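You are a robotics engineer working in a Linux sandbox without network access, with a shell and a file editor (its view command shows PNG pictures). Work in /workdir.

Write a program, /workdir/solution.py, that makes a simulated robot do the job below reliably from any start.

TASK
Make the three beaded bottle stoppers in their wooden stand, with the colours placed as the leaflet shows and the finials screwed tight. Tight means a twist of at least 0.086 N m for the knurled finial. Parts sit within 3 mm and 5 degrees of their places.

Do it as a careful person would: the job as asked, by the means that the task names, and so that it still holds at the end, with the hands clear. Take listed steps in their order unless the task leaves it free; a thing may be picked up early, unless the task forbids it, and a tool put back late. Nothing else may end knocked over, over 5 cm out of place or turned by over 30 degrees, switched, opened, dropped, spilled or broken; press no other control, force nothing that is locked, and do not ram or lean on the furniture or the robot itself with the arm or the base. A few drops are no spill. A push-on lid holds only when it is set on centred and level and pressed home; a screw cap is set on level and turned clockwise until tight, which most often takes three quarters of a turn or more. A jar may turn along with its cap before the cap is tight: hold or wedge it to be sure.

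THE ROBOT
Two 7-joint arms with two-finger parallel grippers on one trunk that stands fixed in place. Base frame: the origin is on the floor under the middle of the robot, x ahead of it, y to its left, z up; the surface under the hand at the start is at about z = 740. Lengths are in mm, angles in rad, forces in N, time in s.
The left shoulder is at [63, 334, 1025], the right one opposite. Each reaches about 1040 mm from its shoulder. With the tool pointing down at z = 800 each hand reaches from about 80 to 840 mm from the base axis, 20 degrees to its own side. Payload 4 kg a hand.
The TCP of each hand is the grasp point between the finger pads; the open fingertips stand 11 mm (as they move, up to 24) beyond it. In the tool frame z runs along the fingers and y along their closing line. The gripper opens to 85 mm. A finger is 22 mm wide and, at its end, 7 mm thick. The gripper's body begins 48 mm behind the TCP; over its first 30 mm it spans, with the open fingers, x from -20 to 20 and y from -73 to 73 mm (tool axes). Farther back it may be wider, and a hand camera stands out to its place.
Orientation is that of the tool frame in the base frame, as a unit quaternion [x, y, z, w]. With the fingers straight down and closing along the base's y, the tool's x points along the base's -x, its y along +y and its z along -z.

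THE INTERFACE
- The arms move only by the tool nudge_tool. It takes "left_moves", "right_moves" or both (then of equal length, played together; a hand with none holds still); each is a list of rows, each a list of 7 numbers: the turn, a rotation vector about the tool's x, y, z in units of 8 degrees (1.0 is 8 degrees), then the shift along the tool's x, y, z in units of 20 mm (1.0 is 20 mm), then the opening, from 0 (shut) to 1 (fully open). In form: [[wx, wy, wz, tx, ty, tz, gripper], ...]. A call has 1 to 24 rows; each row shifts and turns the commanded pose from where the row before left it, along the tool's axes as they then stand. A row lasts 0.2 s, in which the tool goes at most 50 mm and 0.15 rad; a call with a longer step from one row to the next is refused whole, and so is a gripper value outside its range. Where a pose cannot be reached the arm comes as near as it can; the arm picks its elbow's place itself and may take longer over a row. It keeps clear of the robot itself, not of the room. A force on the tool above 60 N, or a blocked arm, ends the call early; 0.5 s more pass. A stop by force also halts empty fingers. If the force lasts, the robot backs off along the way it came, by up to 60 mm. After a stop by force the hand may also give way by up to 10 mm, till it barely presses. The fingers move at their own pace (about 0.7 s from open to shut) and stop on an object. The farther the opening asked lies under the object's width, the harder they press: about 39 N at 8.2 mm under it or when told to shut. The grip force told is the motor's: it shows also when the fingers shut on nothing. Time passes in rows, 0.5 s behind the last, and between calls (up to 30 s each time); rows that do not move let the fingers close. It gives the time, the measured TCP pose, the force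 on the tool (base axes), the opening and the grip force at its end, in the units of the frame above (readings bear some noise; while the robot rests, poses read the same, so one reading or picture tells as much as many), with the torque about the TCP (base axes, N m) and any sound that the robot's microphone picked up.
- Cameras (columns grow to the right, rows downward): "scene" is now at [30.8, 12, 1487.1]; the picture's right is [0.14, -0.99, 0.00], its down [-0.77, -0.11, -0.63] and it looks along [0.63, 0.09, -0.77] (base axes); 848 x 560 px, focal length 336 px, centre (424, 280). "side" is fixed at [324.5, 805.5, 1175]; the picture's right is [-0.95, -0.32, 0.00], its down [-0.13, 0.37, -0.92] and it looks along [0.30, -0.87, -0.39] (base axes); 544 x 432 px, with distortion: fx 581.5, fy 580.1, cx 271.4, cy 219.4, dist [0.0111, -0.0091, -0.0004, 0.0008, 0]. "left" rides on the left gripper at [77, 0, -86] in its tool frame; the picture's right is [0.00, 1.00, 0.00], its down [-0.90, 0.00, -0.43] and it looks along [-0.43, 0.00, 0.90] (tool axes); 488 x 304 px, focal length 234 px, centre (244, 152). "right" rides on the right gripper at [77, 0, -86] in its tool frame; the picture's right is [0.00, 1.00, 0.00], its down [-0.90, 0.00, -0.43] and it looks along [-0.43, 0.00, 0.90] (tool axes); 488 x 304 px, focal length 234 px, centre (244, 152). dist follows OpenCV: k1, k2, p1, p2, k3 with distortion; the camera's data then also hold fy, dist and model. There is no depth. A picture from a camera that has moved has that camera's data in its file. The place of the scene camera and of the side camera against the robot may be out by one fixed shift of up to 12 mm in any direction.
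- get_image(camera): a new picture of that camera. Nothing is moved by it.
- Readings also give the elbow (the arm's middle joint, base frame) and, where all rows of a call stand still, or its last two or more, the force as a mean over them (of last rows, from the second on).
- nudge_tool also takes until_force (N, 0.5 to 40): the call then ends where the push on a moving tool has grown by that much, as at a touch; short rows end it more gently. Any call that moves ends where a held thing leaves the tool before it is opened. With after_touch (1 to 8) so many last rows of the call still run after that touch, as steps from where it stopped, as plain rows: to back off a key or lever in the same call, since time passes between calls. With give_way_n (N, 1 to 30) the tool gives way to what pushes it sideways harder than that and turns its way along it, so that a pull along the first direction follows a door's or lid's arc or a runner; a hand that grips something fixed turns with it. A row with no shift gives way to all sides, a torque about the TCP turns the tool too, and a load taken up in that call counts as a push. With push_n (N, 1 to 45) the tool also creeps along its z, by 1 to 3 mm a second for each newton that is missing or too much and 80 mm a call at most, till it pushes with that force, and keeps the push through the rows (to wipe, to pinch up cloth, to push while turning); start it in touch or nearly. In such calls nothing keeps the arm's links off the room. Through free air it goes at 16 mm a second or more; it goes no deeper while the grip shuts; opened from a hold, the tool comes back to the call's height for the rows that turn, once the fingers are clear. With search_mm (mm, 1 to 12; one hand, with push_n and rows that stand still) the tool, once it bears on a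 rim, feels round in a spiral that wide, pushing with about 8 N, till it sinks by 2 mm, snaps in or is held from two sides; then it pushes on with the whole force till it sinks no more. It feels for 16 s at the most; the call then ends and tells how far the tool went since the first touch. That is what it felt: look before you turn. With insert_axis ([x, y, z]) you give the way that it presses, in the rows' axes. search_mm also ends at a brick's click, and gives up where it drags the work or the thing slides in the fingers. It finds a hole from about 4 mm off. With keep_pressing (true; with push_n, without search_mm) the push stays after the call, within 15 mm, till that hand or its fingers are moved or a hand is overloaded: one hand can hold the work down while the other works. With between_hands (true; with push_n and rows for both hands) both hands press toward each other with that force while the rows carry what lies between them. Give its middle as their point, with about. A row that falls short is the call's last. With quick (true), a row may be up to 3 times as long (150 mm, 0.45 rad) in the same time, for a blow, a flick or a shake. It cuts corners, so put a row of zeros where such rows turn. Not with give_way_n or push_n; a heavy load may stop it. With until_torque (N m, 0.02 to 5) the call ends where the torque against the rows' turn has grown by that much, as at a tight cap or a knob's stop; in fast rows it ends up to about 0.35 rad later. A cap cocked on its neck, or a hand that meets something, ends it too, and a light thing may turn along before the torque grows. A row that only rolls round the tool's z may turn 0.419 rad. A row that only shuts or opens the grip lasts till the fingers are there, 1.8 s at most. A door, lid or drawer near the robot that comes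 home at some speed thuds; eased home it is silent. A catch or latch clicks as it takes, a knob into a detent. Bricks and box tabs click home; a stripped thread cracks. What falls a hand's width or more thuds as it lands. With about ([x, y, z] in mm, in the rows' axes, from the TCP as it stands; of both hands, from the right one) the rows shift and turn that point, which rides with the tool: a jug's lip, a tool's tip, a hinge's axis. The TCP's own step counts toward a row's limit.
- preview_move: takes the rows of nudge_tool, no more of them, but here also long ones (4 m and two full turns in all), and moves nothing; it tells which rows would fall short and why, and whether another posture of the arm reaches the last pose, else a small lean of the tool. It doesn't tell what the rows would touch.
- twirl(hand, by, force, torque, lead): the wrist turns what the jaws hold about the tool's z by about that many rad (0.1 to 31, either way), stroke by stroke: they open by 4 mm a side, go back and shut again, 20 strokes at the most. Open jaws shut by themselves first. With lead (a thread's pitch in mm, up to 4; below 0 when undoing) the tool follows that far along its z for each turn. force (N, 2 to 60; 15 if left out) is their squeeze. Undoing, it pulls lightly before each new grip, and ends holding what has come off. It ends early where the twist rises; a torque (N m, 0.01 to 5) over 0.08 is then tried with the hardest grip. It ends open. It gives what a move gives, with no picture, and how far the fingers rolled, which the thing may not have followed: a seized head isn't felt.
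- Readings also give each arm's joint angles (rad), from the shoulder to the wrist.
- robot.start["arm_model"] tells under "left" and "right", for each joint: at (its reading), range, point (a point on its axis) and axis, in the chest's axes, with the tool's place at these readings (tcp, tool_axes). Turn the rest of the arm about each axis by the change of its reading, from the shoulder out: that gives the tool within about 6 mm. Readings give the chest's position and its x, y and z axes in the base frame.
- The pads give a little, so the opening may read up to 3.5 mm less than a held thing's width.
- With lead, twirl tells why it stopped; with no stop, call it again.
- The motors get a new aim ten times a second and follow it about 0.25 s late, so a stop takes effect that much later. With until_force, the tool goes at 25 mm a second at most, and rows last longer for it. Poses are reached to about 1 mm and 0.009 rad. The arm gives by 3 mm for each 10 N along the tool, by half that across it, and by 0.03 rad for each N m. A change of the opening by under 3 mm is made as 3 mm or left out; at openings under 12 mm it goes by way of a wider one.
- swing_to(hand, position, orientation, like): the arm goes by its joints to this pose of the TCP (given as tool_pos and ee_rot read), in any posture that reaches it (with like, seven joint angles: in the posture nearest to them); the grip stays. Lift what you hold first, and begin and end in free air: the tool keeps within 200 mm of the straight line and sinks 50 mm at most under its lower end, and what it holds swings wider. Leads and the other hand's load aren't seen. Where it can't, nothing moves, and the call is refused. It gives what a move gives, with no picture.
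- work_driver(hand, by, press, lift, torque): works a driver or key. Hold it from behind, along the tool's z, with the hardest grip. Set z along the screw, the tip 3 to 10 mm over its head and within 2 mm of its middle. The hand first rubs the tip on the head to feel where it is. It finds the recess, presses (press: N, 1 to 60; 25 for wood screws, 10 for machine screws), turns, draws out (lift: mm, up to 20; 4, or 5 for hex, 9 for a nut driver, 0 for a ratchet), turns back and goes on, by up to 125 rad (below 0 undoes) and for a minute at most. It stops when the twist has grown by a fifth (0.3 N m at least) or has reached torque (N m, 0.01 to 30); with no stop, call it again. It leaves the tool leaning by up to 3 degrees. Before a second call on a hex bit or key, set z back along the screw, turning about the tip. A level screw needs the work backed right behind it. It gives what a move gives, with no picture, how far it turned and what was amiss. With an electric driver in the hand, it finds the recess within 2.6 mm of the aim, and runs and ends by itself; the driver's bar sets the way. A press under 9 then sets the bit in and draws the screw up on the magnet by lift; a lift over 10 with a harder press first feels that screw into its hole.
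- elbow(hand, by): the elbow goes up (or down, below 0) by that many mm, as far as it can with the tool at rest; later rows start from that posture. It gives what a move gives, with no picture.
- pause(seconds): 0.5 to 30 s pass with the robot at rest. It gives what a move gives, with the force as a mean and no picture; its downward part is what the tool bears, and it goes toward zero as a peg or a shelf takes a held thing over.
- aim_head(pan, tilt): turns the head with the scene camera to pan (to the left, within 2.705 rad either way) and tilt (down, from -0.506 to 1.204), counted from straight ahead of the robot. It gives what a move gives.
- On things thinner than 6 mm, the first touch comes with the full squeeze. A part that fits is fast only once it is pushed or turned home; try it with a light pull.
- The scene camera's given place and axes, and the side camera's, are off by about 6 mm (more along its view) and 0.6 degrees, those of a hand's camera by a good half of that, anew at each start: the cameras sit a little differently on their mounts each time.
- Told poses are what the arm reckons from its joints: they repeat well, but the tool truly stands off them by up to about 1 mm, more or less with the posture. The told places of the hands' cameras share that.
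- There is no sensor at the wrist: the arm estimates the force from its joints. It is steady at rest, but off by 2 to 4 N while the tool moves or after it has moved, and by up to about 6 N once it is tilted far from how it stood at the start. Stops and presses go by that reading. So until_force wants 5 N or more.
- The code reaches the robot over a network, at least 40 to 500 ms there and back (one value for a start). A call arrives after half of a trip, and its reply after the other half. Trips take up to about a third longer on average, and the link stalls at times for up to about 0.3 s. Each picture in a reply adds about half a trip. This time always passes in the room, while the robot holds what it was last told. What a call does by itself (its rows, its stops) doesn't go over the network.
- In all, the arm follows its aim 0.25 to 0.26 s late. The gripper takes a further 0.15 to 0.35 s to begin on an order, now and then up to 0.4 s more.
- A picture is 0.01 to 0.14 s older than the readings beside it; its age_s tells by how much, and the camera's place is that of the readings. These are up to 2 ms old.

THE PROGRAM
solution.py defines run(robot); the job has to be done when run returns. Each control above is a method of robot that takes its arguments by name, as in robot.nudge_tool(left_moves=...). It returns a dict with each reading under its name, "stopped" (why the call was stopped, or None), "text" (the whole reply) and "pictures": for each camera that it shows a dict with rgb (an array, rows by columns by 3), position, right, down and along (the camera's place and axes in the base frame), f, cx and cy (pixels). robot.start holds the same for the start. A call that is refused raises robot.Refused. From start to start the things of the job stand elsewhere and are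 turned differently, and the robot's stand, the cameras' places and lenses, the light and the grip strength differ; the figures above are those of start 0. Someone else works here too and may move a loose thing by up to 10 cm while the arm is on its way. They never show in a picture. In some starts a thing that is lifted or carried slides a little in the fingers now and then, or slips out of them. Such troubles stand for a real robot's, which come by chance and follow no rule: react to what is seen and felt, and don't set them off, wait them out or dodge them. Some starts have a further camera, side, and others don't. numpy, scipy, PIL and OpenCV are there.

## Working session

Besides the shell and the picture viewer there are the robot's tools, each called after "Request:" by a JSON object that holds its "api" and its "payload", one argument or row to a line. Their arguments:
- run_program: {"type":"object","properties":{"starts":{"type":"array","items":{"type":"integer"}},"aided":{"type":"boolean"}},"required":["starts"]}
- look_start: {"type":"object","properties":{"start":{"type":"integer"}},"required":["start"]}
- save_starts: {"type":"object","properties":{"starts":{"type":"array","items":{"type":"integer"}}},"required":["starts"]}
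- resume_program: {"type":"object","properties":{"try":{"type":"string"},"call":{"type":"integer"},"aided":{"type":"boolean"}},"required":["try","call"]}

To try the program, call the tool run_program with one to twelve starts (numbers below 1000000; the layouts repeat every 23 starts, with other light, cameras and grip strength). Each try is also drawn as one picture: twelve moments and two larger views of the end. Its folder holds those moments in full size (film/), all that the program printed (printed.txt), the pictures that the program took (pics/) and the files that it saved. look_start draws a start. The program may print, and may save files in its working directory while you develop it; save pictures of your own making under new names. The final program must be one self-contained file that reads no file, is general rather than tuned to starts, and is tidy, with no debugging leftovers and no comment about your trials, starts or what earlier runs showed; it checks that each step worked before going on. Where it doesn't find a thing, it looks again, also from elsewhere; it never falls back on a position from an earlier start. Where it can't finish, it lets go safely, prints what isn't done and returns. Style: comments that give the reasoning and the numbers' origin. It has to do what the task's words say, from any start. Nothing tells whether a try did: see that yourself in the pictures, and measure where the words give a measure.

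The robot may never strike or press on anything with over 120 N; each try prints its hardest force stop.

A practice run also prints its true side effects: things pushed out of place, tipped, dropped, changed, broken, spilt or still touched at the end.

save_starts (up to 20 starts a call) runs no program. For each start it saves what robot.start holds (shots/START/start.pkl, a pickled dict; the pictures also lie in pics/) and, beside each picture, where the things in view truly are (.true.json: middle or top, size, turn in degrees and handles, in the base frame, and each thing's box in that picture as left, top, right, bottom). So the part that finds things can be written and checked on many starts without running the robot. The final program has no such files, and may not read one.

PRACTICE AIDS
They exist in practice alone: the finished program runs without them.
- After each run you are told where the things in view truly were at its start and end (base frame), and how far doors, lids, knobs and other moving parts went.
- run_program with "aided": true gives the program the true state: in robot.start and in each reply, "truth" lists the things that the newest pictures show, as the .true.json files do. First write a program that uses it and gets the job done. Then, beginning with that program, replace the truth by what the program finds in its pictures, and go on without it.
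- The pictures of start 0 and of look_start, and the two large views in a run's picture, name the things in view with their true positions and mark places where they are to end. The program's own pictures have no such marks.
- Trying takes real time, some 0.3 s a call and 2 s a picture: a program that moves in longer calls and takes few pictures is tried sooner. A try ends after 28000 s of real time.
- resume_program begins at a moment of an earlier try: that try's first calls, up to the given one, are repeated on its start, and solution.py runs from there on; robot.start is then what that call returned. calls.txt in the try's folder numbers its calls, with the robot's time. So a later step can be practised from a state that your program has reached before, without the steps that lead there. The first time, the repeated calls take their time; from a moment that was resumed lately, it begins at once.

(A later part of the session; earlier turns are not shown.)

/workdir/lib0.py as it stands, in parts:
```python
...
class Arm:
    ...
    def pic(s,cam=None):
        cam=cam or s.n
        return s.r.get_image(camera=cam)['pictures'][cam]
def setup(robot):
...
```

Request:
{"api": "resume_program", "payload": {
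  "try": "runs/006_start0",
  "call": 41,
  "aided": true
}}

```text
start 0: the program ran to its end; ended at 391 s after 235 calls; force stops 0; side effects: none; picture: runs/010_start0/film.png
truly, at the start (base frame, mm): stopper blank middle [703.0, 255.0, 810.0], turned -90.0 degrees; white disc bead middle [563.0, 330.0, 766.0], turned -90.0 degrees; blue swirl bead middle [706.0, 194.0, 767.0], turned -49.0 degrees; stopper blank middle [633.0, 255.0, 810.0], turned -90.0 degrees; yellow disc bead middle [703.0, 330.0, 766.0], turned -90.0 degrees; green swirl bead middle [481.0, 28.0, 767.0], turned -125.0 degrees; stopper blank middle [563.0, 255.0, 810.0], turned -90.0 degrees; purple disc bead middle [633.0, 330.0, 766.0], turned -90.0 degrees; orange swirl bead middle [737.0, 116.0, 767.0], turned -24.0 degrees; knurled finial middle [669.0, -232.0, 750.0], turned 9.0 degrees; knurled finial middle [758.0, -196.0, 764.0], turned 0.0 degrees; knurled finial middle [499.0, 108.0, 764.0], turned -170.0 degrees; stopper stand middle [613.0, 90.0, 781.0], turned -90.0 degrees; stopper board middle [613.0, 90.0, 769.0], turned -90.0 degrees
truly, at the end (base frame, mm): stopper blank middle [703.0, 255.0, 810.0], turned -90.0 degrees; white disc bead middle [612.0, 158.0, 824.0], turned -89.0 degrees; blue swirl bead middle [612.0, 159.0, 843.0], turned -51.0 degrees; stopper blank middle [633.0, 255.0, 810.0], turned -90.0 degrees; yellow disc bead middle [703.0, 330.0, 766.0], turned -90.0 degrees; green swirl bead middle [481.0, 28.0, 767.0], turned -125.0 degrees; stopper blank middle [613.0, 158.0, 812.0], turned -90.0 degrees; purple disc bead middle [633.0, 330.0, 766.0], turned -90.0 degrees; orange swirl bead middle [737.0, 116.0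, 767.0], turned -24.0 degrees; knurled finial middle [669.0, -232.0, 750.0], turned 9.0 degrees; knurled finial middle [758.0, -196.0, 764.0], turned 0.0 degrees; knurled finial middle [498.0, 104.0, 764.0], turned -164.0 degrees; stopper stand middle [613.0, 90.0, 781.0], turned -90.0 degrees; stopper board middle [613.0, 90.0, 769.0], turned -90.0 degrees; stopper leaflet middle [886.0, 90.0, 873.0], turned -90.0 degrees
e s', [612.0, 160.0, 843.0], 1), ('stoppe', [612.0, 159.0, 812.0], 0)]
blue off [2.7 0.1] -> [ 3.300e+00 -1.000e-01  8.917e+02] F [0.5 0.  1.1] stop True search [1.60e+00 2.00e-01 8.58e+02] ['the left tool went since the first touch: [-1.6, 0.4, -34.0]', 'stopped in row 2 (left hand): it sank and bears again, or is held from two sides; the commanded pose is now the measured one'] t248.9 [('blue s', [614.0, 159.0, 843.0], 1), ('stoppe', [613.0, 159.0, 812.0], 0)]
blue off [-3.8  0.1] -> [-2.300e+00 -6.000e-01  8.921e+02] F [ 0.1  1.2 -0.4] stop True search [ -2.4  -1.4 858.3] ['the left tool went since the first touch: [-0.9, -0.9, 0.2]'] t281.1 [('blue s', [610.0, 158.0, 843.0], 1), ('stoppe', [612.0, 158.0, 812.0], 3)]
fine 7 [ 0.2 -0.5  0.1]
down p [612.8 158.4 858. ] F [-0.8  0.2  2. ] Tq [0.11, -0.14, 0.3] w 32.4 t 294.2 ["stopped in row 15 (left hand): the force on the tool changed by as much as was asked; the commanded pose now lies on the row's line, as far along as t"]
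fine 1 [-0.2  0.1  0.7]
stopped stopped in row 5 (left hand): the held thing left the tool; the commanded pose is now the measured one
finial off [-0.2  0.9] -> [-2.000e-01  8.000e-01  8.883e+02] F [-0.5 -0.3  2.1] stop False [('stoppe', [613.0, 158.0, 812.0], 0)]
finial off [-0.1 -1.1] -> [-2.000e-01 -4.000e-01  8.886e+02] F [1.1 0.5 0.5] stop False [('stoppe', [613.0, 158.0, 812.0], 0)]
finial off [1.4 0.2] -> [1.300e+00 2.000e-01 8.884e+02] F [ 0.8 -1.1  1.5] stop False [('stoppe', [613.0, 158.0, 812.0], 0)]
finial off [-1.6 -0.2] -> [-1.000e+00 -3.000e-01  8.887e+02] F [-0.1 -0.2  1.9] stop False [('stoppe', [613.0, 158.0, 812.0], 0)]
finial off [0.2 1.4] -> [2.000e-01 1.600e+00 8.886e+02] F [-1.1  0.7  1. ] stop False [('stoppe', [613.0, 158.0, 812.0], 0)]
finial off [ 0.2 -1.6] -> [ 7.000e-01 -1.900e+00  8.882e+02] F [0.6 0.5 2.8] stop False [('stoppe', [613.0, 158.0, 812.0], 0)]
finial off [ 2.3 -0.2] -> [ 2.300e+00 -2.000e-01  8.882e+02] F [0.7 1.1 3.2] stop False [('stoppe', [613.0, 158.0, 812.0], 0)]
finial off [-2.4 -0.1] -> [ -2.6   0.  888.2] F [-0.5  0.   1.5] stop False [('stoppe', [613.0, 158.0, 812.0], 0)]
finial off [0.7 3. ] -> [6.000e-01 2.900e+00 8.882e+02] F [-1.7 -0.1  1.5] stop False [('stoppe', [612.0, 158.0, 812.0], 0)]
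finial off [ 3.3 -1.1] -> [  3.1  -1.  888.1] F [-1.3  0.1  1. ] stop False [('stoppe', [613.0, 158.0, 812.0], 0)]
finial off [-3.1  0.1] -> [-3.600e+00  7.000e-01  8.883e+02] F [0.5 0.8 3.2] stop False [('stoppe', [613.0, 158.0, 812.0], 0)]
```

```bash
cd /workdir; grep -v '^fine' runs/010_start0/printed.txt | sed 's/the left tool went since the first touch//; s/\.0,/,/g; s/\.0\]/]/g' | cut -c1-230 | head -24
```

```text
white off [0.1 1.1] -> [3.000e-01 1.000e+00 8.804e+02] F [0.5 1.3 0.7] stop False [('white ', [612, 160, 861], 1), ('stoppe', [612, 159, 812], 1)]
white off [-0.2 -1. ] -> [-4.000e-01 -9.000e-01  8.803e+02] F [ 1.1 -0.5  1. ] stop False [('white ', [612, 158, 862], 0), ('stoppe', [612, 159, 812], 0)]
white off [ 1.5 -0.1] -> [ 1.400e+00 -5.000e-01  8.796e+02] F [1.3 0.4 3.1] stop False [('white ', [613, 159, 861], 1), ('stoppe', [613, 159, 812], 0)]
white off [-1.6 -0.3] -> [-1.300e+00 -3.000e-01  8.801e+02] F [0.6 1.2 0.2] stop False [('white ', [611, 159, 861], 0), ('stoppe', [612, 159, 812], 1)]
white off [-0.1  1.6] -> [1.000e-01 1.100e+00 8.799e+02] F [-1.2  0.8  1.3] stop False [('white ', [612, 160, 861], 0), ('stoppe', [612, 159, 812], 0)]
white off [ 0.3 -2.1] -> [ 1.000e-01 -1.900e+00  8.803e+02] F [0.6 1.3 0.1] stop False [('white ', [612, 157, 862], 0), ('stoppe', [612, 159, 812], 1)]
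white off [ 2.1 -0.1] -> [  3.1   0.  888.9] F [-0.6  1.   1.8] stop True search [1.500e+00 3.000e-01 8.429e+02] [': [-1.9, 0.5, -46]', 'stopped in row 2 (left hand): it sank and bears again, or is held from two sides; the command
white off [-2.3  0.2] -> [ -2.1   0.  879.2] F [0.7 0.8 0.7] stop False [('white ', [610, 159, 860], 0), ('stoppe', [612, 159, 812], 2)]
white off [-0.3  2.5] -> [-4.000e-01  2.600e+00  8.797e+02] F [-1.1 -0.6  0.6] stop False [('white ', [612, 162, 861], 0), ('stoppe', [613, 159, 812], 2)]
white off [ 2.8 -0.2] -> [ 3.200e+00 -3.000e-01  8.792e+02] F [0.8 0.4 0.1] stop False [('white ', [615, 159, 861], 0), ('stoppe', [613, 159, 812], 2)]
white off [-3.  -0.2] -> [-2.800e+00 -1.000e-01  8.888e+02] F [0.2 0.9 2. ] stop True search [-7.000e-01  2.000e-01  8.427e+02] [': [1.9, 0.6, -46]', 'stopped in row 2 (left hand): it sank and bears again, or is held from two side
down p [612.9 158.9 842.7] F [-2.1  0.9  1.4] Tq [0.02, -0.33, 0.22] w 26.8 t 149.2 ["stopped in row 20 (left hand): the force on the tool changed by as much as was asked; the commanded pose now lies on the row's line, as far alon
blue off [-0.1  0.9] -> [-2.000e-01  1.000e+00  8.824e+02] F [-0.7 -1.4  0.7] stop False [('blue s', [612, 160, 867], 1), ('stoppe', [612, 159, 812], 1)]
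blue off [-0.1 -0.8] -> [-5.000e-01 -1.200e+00  8.828e+02] F [0.2 0.9 1.8] stop False [('blue s', [612, 158, 868], 1), ('stoppe', [612, 159, 812], 0)]
blue off [1.6 0.2] -> [ 1.600e+00 -4.000e-01  8.827e+02] F [-0.9  0.8  0.7] stop False [('blue s', [614, 159, 868], 0), ('stoppe', [612, 159, 812], 1)]
blue off [-1.7 -0.5] -> [-1.700e+00 -5.000e-01  8.833e+02] F [2.3 0.2 1.6] stop False [('blue s', [610, 159, 868], 1), ('stoppe', [612, 159, 812], 1)]
blue off [0.  1.2] -> [-4.00e-01  1.10e+00  8.83e+02] F [ 1.   1.6 -0.3] stop False [('blue s', [612, 160, 868], 0), ('stoppe', [612, 159, 812], 1)]
blue off [ 0.1 -2.2] -> [ 3.000e-01 -1.500e+00  8.821e+02] F [-0.1  2.2  0.4] stop False [('blue s', [613, 158, 867], 1), ('stoppe', [612, 159, 812], 0)]
blue off [ 2.3 -0.1] -> [  2.1   0.  882.4] F [0.3 2.7 0.4] stop False [('blue s', [614, 159, 867], 1), ('stoppe', [613, 159, 812], 2)]
blue off [-2.2  0.2] -> [-1.900e+00  3.000e-01  8.828e+02] F [ 1.5  0.1 -0.8] stop False [('blue s', [610, 160, 868], 1), ('stoppe', [612, 159, 812], 1)]
blue off [-0.2  2.4] -> [  0.    2.4 892.1] F [0.  0.7 0.8] stop True search [-2.000e-01  5.000e-01  8.581e+02] [': [-0.5, -1.9, -33.9]', 'stopped in row 2 (left hand): it sank and bears again, or is held from two sides; the comma
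blue off [2.7 0.1] -> [ 3.300e+00 -1.000e-01  8.917e+02] F [0.5 0.  1.1] stop True search [1.60e+00 2.00e-01 8.58e+02] [': [-1.6, 0.4, -34]', 'stopped in row 2 (left hand): it sank and bears again, or is held from two sides; the c
blue off [-3.8  0.1] -> [-2.300e+00 -6.000e-01  8.921e+02] F [ 0.1  1.2 -0.4] stop True search [ -2.4  -1.4 858.3] [': [-0.9, -0.9, 0.2]'] t281.1 [('blue s', [610, 158, 843], 1), ('stoppe', [612, 158, 812], 3)]
down p [612.8 158.4 858. ] F [-0.8  0.2  2. ] Tq [0.11, -0.14, 0.3] w 32.4 t 294.2 ["stopped in row 15 (left hand): the force on the tool changed by as much as was asked; the commanded pose now lies on the row's line, as far along
```

```bash
cd /workdir; python3 - <<'E'
import pickle,numpy as np,json,cv2
for s in range(0,32,1):
    S=pickle.load(open(f'shots/{s}/start.pkl','rb'))
    if s<14: print(s,S['left_tool_pos'],np.round(S['left_joint angles'],1),S['right_tool_pos'],np.round(S['right_joint angles'],1),S['pictures']['left']['f'],S['pictures']['right']['f'])
def ortho(f,z,x0,x1,y0,y1,res):
    c=json.load(open(f.replace('.png','.json'))); im=cv2.imread(f)
    X,Y=np.meshgrid(np.arange(x1,x0,-res),np.arange(y1,y0,-res),indexing='ij')
    P=np.stack([X,Y,np.full_like(X,z)],-1)-c['position']
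    d=P@c['along']; u=c['cx']+c['f']*(P@c['right'])/d-.5; v=c['cy']+c['f']*(P@c['down'])/d-.5
    o=cv2.remap(im,u.astype('f4'),v.astype('f4'),cv2.INTER_CUBIC)
    for x in range(int(np.ceil(x0/50))*50,int(x1),50): pass
    return o
outs=[]
for f,z in [('runs/003_start0/pics/018_left.png',808.),('runs/003_start0/pics/018_left.png',754.),('runs/003_start0/pics/022_left.png',798.)]:
    o=ortho(f,z,613-130.,613+170.,90-220.,90+280.,0.4)
    for x in range(-100,170,50):
        r=int((170-x)/.4); cv2.line(o,(0,r),(o.shape[1],r),(255,255,0),1); cv2.putText(o,str(x),(2,r-2),0,.5,(255,0,255),1)
    for y in range(-200,280,50):
        r=int((280-y)/.4); cv2.line(o,(r,0),(r,o.shape[0]),(255,255,0),1); cv2.putText(o,str(y),(r+2,14),0,.5,(255,0,255),1)
    outs.append(o)
cv2.imwrite('v/a.png',np.vstack([outs[0][250:600],outs[1],outs[2][:,:625].repeat(1,1).copy()[100:650].__class__ and np.hstack([outs[2][100:650,:625],np.zeros((550,625,3),'u1')])]))
E
```

```text
0 [496.9, 361.3, 1061.8] [ 0.6  0.4  1.   1.5 -0.4  1.5 -2.7] [373.1, -47.9, 1042.2] [ 0.6  0.3 -0.2  1.5  0.   1.3  2.4] 234.5 234.5
1 [434.1, 151.1, 1095.7] [ 0.1  0.3 -0.5  1.4  0.1  1.5  2.6] [432.5, -157.6, 1070.0] [-0.1  0.3 -0.8  1.5  0.2  1.4  2.5] 234.5 234.5
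2 [437.7, 142.1, 1072.1] [ 0.2  0.3 -0.4  1.4  0.1  1.4  2.6] [503.0, -206.3, 1057.5] [-0.3  0.5 -0.9  1.4  0.4  1.5  2.5] 234.5 234.5
3 [466.1, 278.9, 1098.3] [-0.6  0.4 -1.1  1.4  0.4  1.5  2.7] [373.8, -41.1, 1116.2] [ 0.7  0.3  0.   1.3 -0.   1.6  2.4] 234.5 234.5
4 [467.2, 277.4, 1093.4] [-0.2  0.3 -0.4  1.4  0.1  1.5  2.9] [448.6, -100.7, 1094.5] [ 0.2  0.4 -0.4  1.3  0.2  1.5  2.5] 234.5 234.5
5 [400.1, 227.1, 1096.8] [ 2.4 -0.6  1.3  1.6  0.6  1.7  2.1] [511.0, -186.2, 1022.7] [-0.2  0.5 -0.8  1.4  0.4  1.4  2.5] 234.5 234.5
6 [437.8, 322.6, 1101.6] [-0.9  0.6 -1.6  1.5  0.6  1.7  2.5] [373.1, -45.9, 1105.7] [ 0.7  0.3 -0.   1.4  0.   1.5  2.4] 234.5 234.5
7 [452.0, 355.3, 1088.3] [ 0.9  0.4  1.4  1.5 -0.4  1.5 -2.6] [448.7, -100.8, 1038.9] [ 0.2  0.4 -0.6  1.4  0.2  1.4  2.4] 234.5 234.5
8 [449.0, 307.2, 1101.4] [-0.8  0.7 -1.7  1.4  0.7  1.7  2.4] [439.2, -136.0, 1062.1] [-0.   0.4 -0.7  1.5  0.2  1.4  2.5] 234.5 234.5
9 [429.5, 164.2, 1100.6] [-0.1  0.3 -0.8  1.4  0.2  1.5  2.5] [494.6, -224.8, 1024.0] [-0.4  0.5 -1.   1.5  0.4  1.4  2.5] 234.5 234.5
10 [508.1, 192.7, 1035.8] [-0.2  0.5 -0.7  1.4  0.3  1.4  2.6] [439.4, -135.3, 1097.0] [ 0.   0.3 -0.6  1.4  0.2  1.5  2.5] 234.5 234.5
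11 [463.2, 284.1, 1046.0] [-0.7  0.6 -1.3  1.6  0.5  1.5  2.5] [529.5, -122.4, 1020.8] [ 0.1  0.6 -0.6  1.2  0.3  1.4  2.5] 234.5 234.5
12 [425.7, 338.1, 1113.3] [-1.   0.6 -1.7  1.5  0.6  1.7  2.5] [536.9, -83.5, 1012.9] [ 0.2  0.6 -0.5  1.2  0.3  1.4  2.5] 234.5 234.5
13 [422.9, 180.1, 1086.8] [ 0.   0.2 -0.4  1.5  0.1  1.4  2.7] [429.8, -163.6, 1071.1] [-0.2  0.3 -0.8  1.5  0.2  1.4  2.5] 234.5 234.5
```

View /workdir/v/a.png

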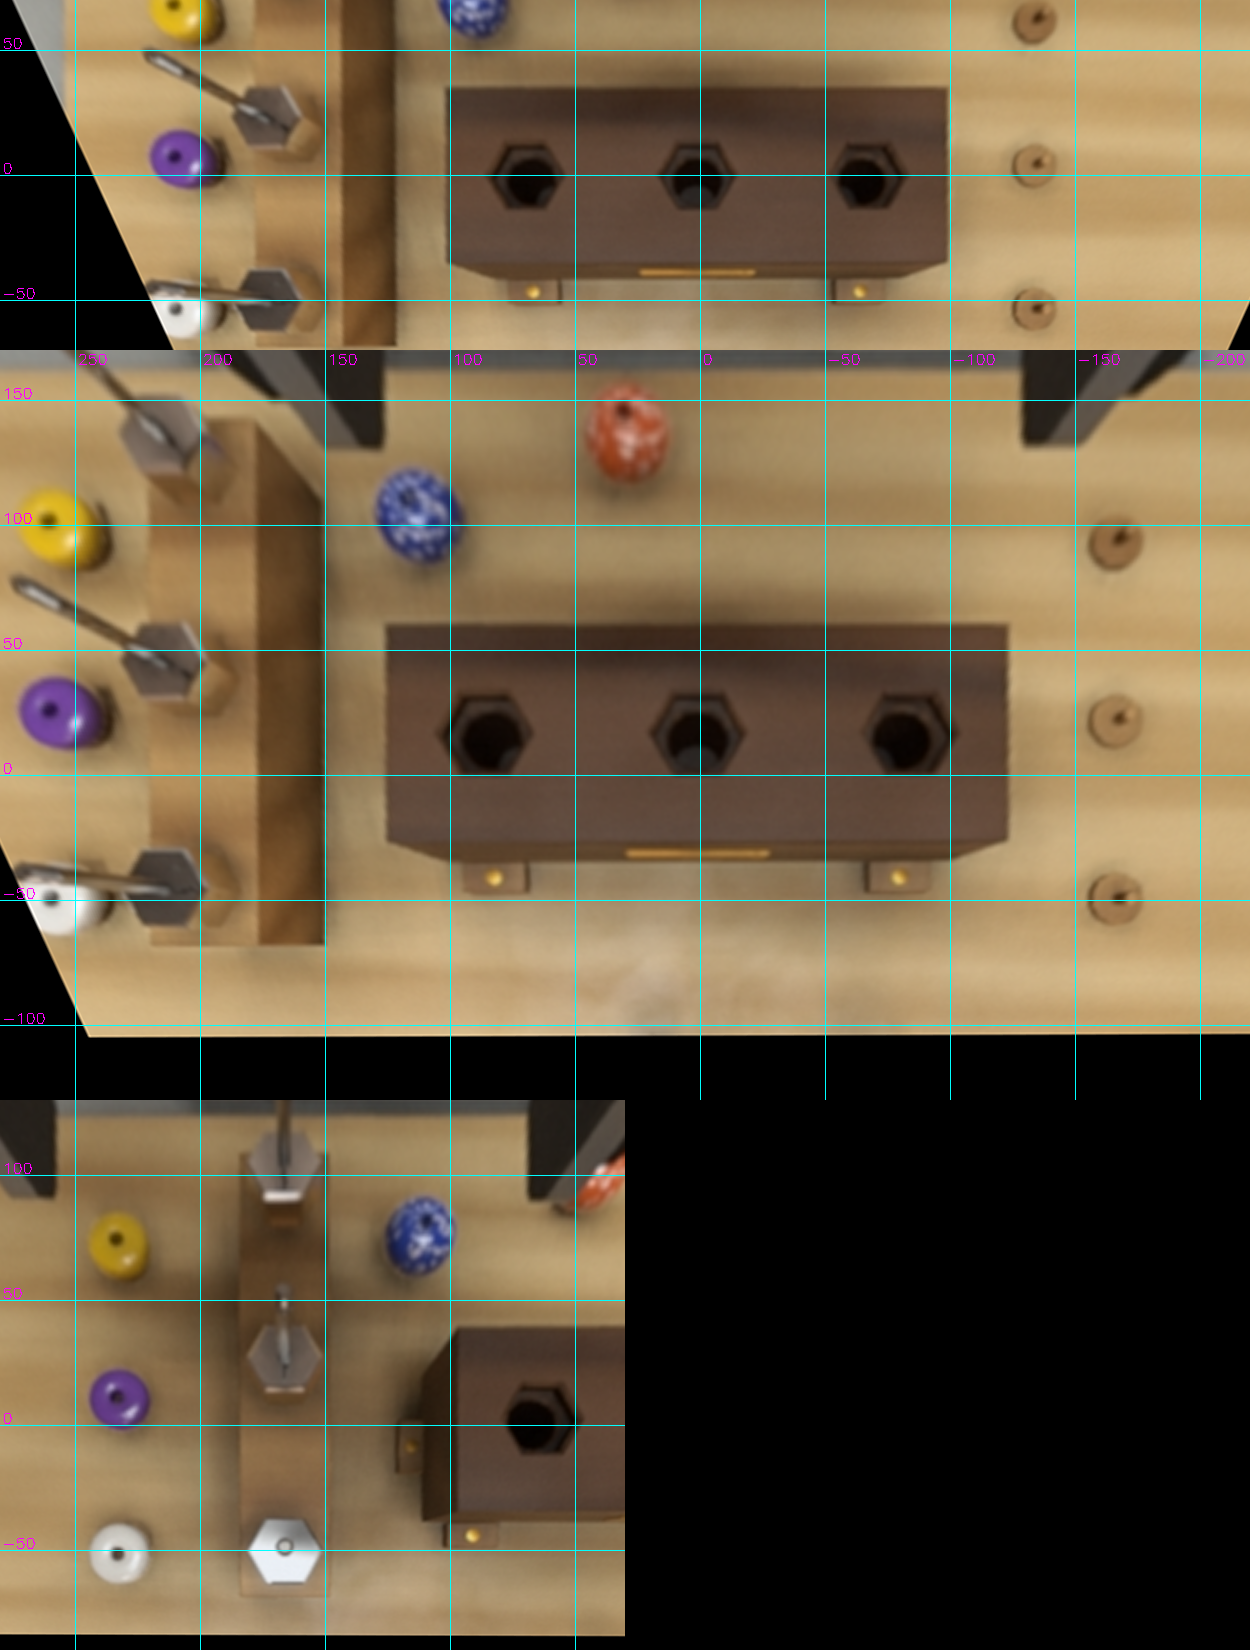

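```bash
cd /workdir; python3 - <<'E'
import pickle,numpy as np,json,cv2
def ortho(f,z,x0,x1,y0,y1,res):
    c=json.load(open(f.replace('.png','.json'))); im=cv2.imread(f)
    X,Y=np.meshgrid(np.arange(x1,x0,-res),np.arange(y1,y0,-res),indexing='ij')
    P=np.stack([X,Y,np.full_like(X,z)],-1)-c['position']
    d=P@c['along']; u=c['cx']+c['f']*(P@c['right'])/d-.5; v=c['cy']+c['f']*(P@c['down'])/d-.5
    return cv2.remap(im,u.astype('f4'),v.astype('f4'),cv2.INTER_CUBIC)
outs=[]
for s in (2,4):
    o=ortho(f'shots/{s}/pics/000_scene.png',740.,0.,1200.,-900.,1000.,2.)
    for x in range(0,1200,200):
        r=int((1200-x)/2); cv2.line(o,(0,r),(o.shape[1],r),(255,255,0),1); cv2.putText(o,str(x),(2,r-2),0,.5,(255,0,255),1)
    for y in range(-800,1000,200):
        r=int((1000-y)/2); cv2.line(o,(r,0),(r,o.shape[0]),(255,255,0),1); cv2.putText(o,str(y),(r+2,14),0,.5,(255,0,255),1)
    outs.append(o)
top=np.hstack(outs)
# gripper outline seen from the side camera with tool-frame grid
res=[]
for s,h in ((19,'left'),(17,'left'),(18,'left')):
    S=pickle.load(open(f'shots/{s}/start.pkl','rb')); c=S['pictures']['side']; im=cv2.resize(c['rgb'][...,::-1],None,fx=3,fy=3,interpolation=cv2.INTER_CUBIC)
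    p=np.array(S[h+'_tool_pos'])
    def pr(P):
        P=P-c['position']; d=P@c['along']; return (int(3*(c['cx']+c['f']*(P@c['right'])/d)),int(3*(c['cy']+c['fy']*(P@c['down'])/d)))
    for x in range(-50,151,50): cv2.line(im,pr(p+[-x,0,-30]),pr(p+[-x,0,250]),(255,255,0),1)
    for z in range(0,251,50): cv2.line(im,pr(p+[50,0,z]),pr(p+[-150,0,z]),(255,255,0),1)
    u,v=pr(p); im=cv2.copyMakeBorder(im,600,600,600,600,0)
    res.append(im[v+600-520:v+600+80,u+600-230:u+600+403])
bot=np.hstack(res); bot=cv2.copyMakeBorder(bot,0,0,0,top.shape[1]-bot.shape[1],0)
cv2.imwrite('v/a.png',np.vstack([top,bot]))
E
```

```text
(no output)
```

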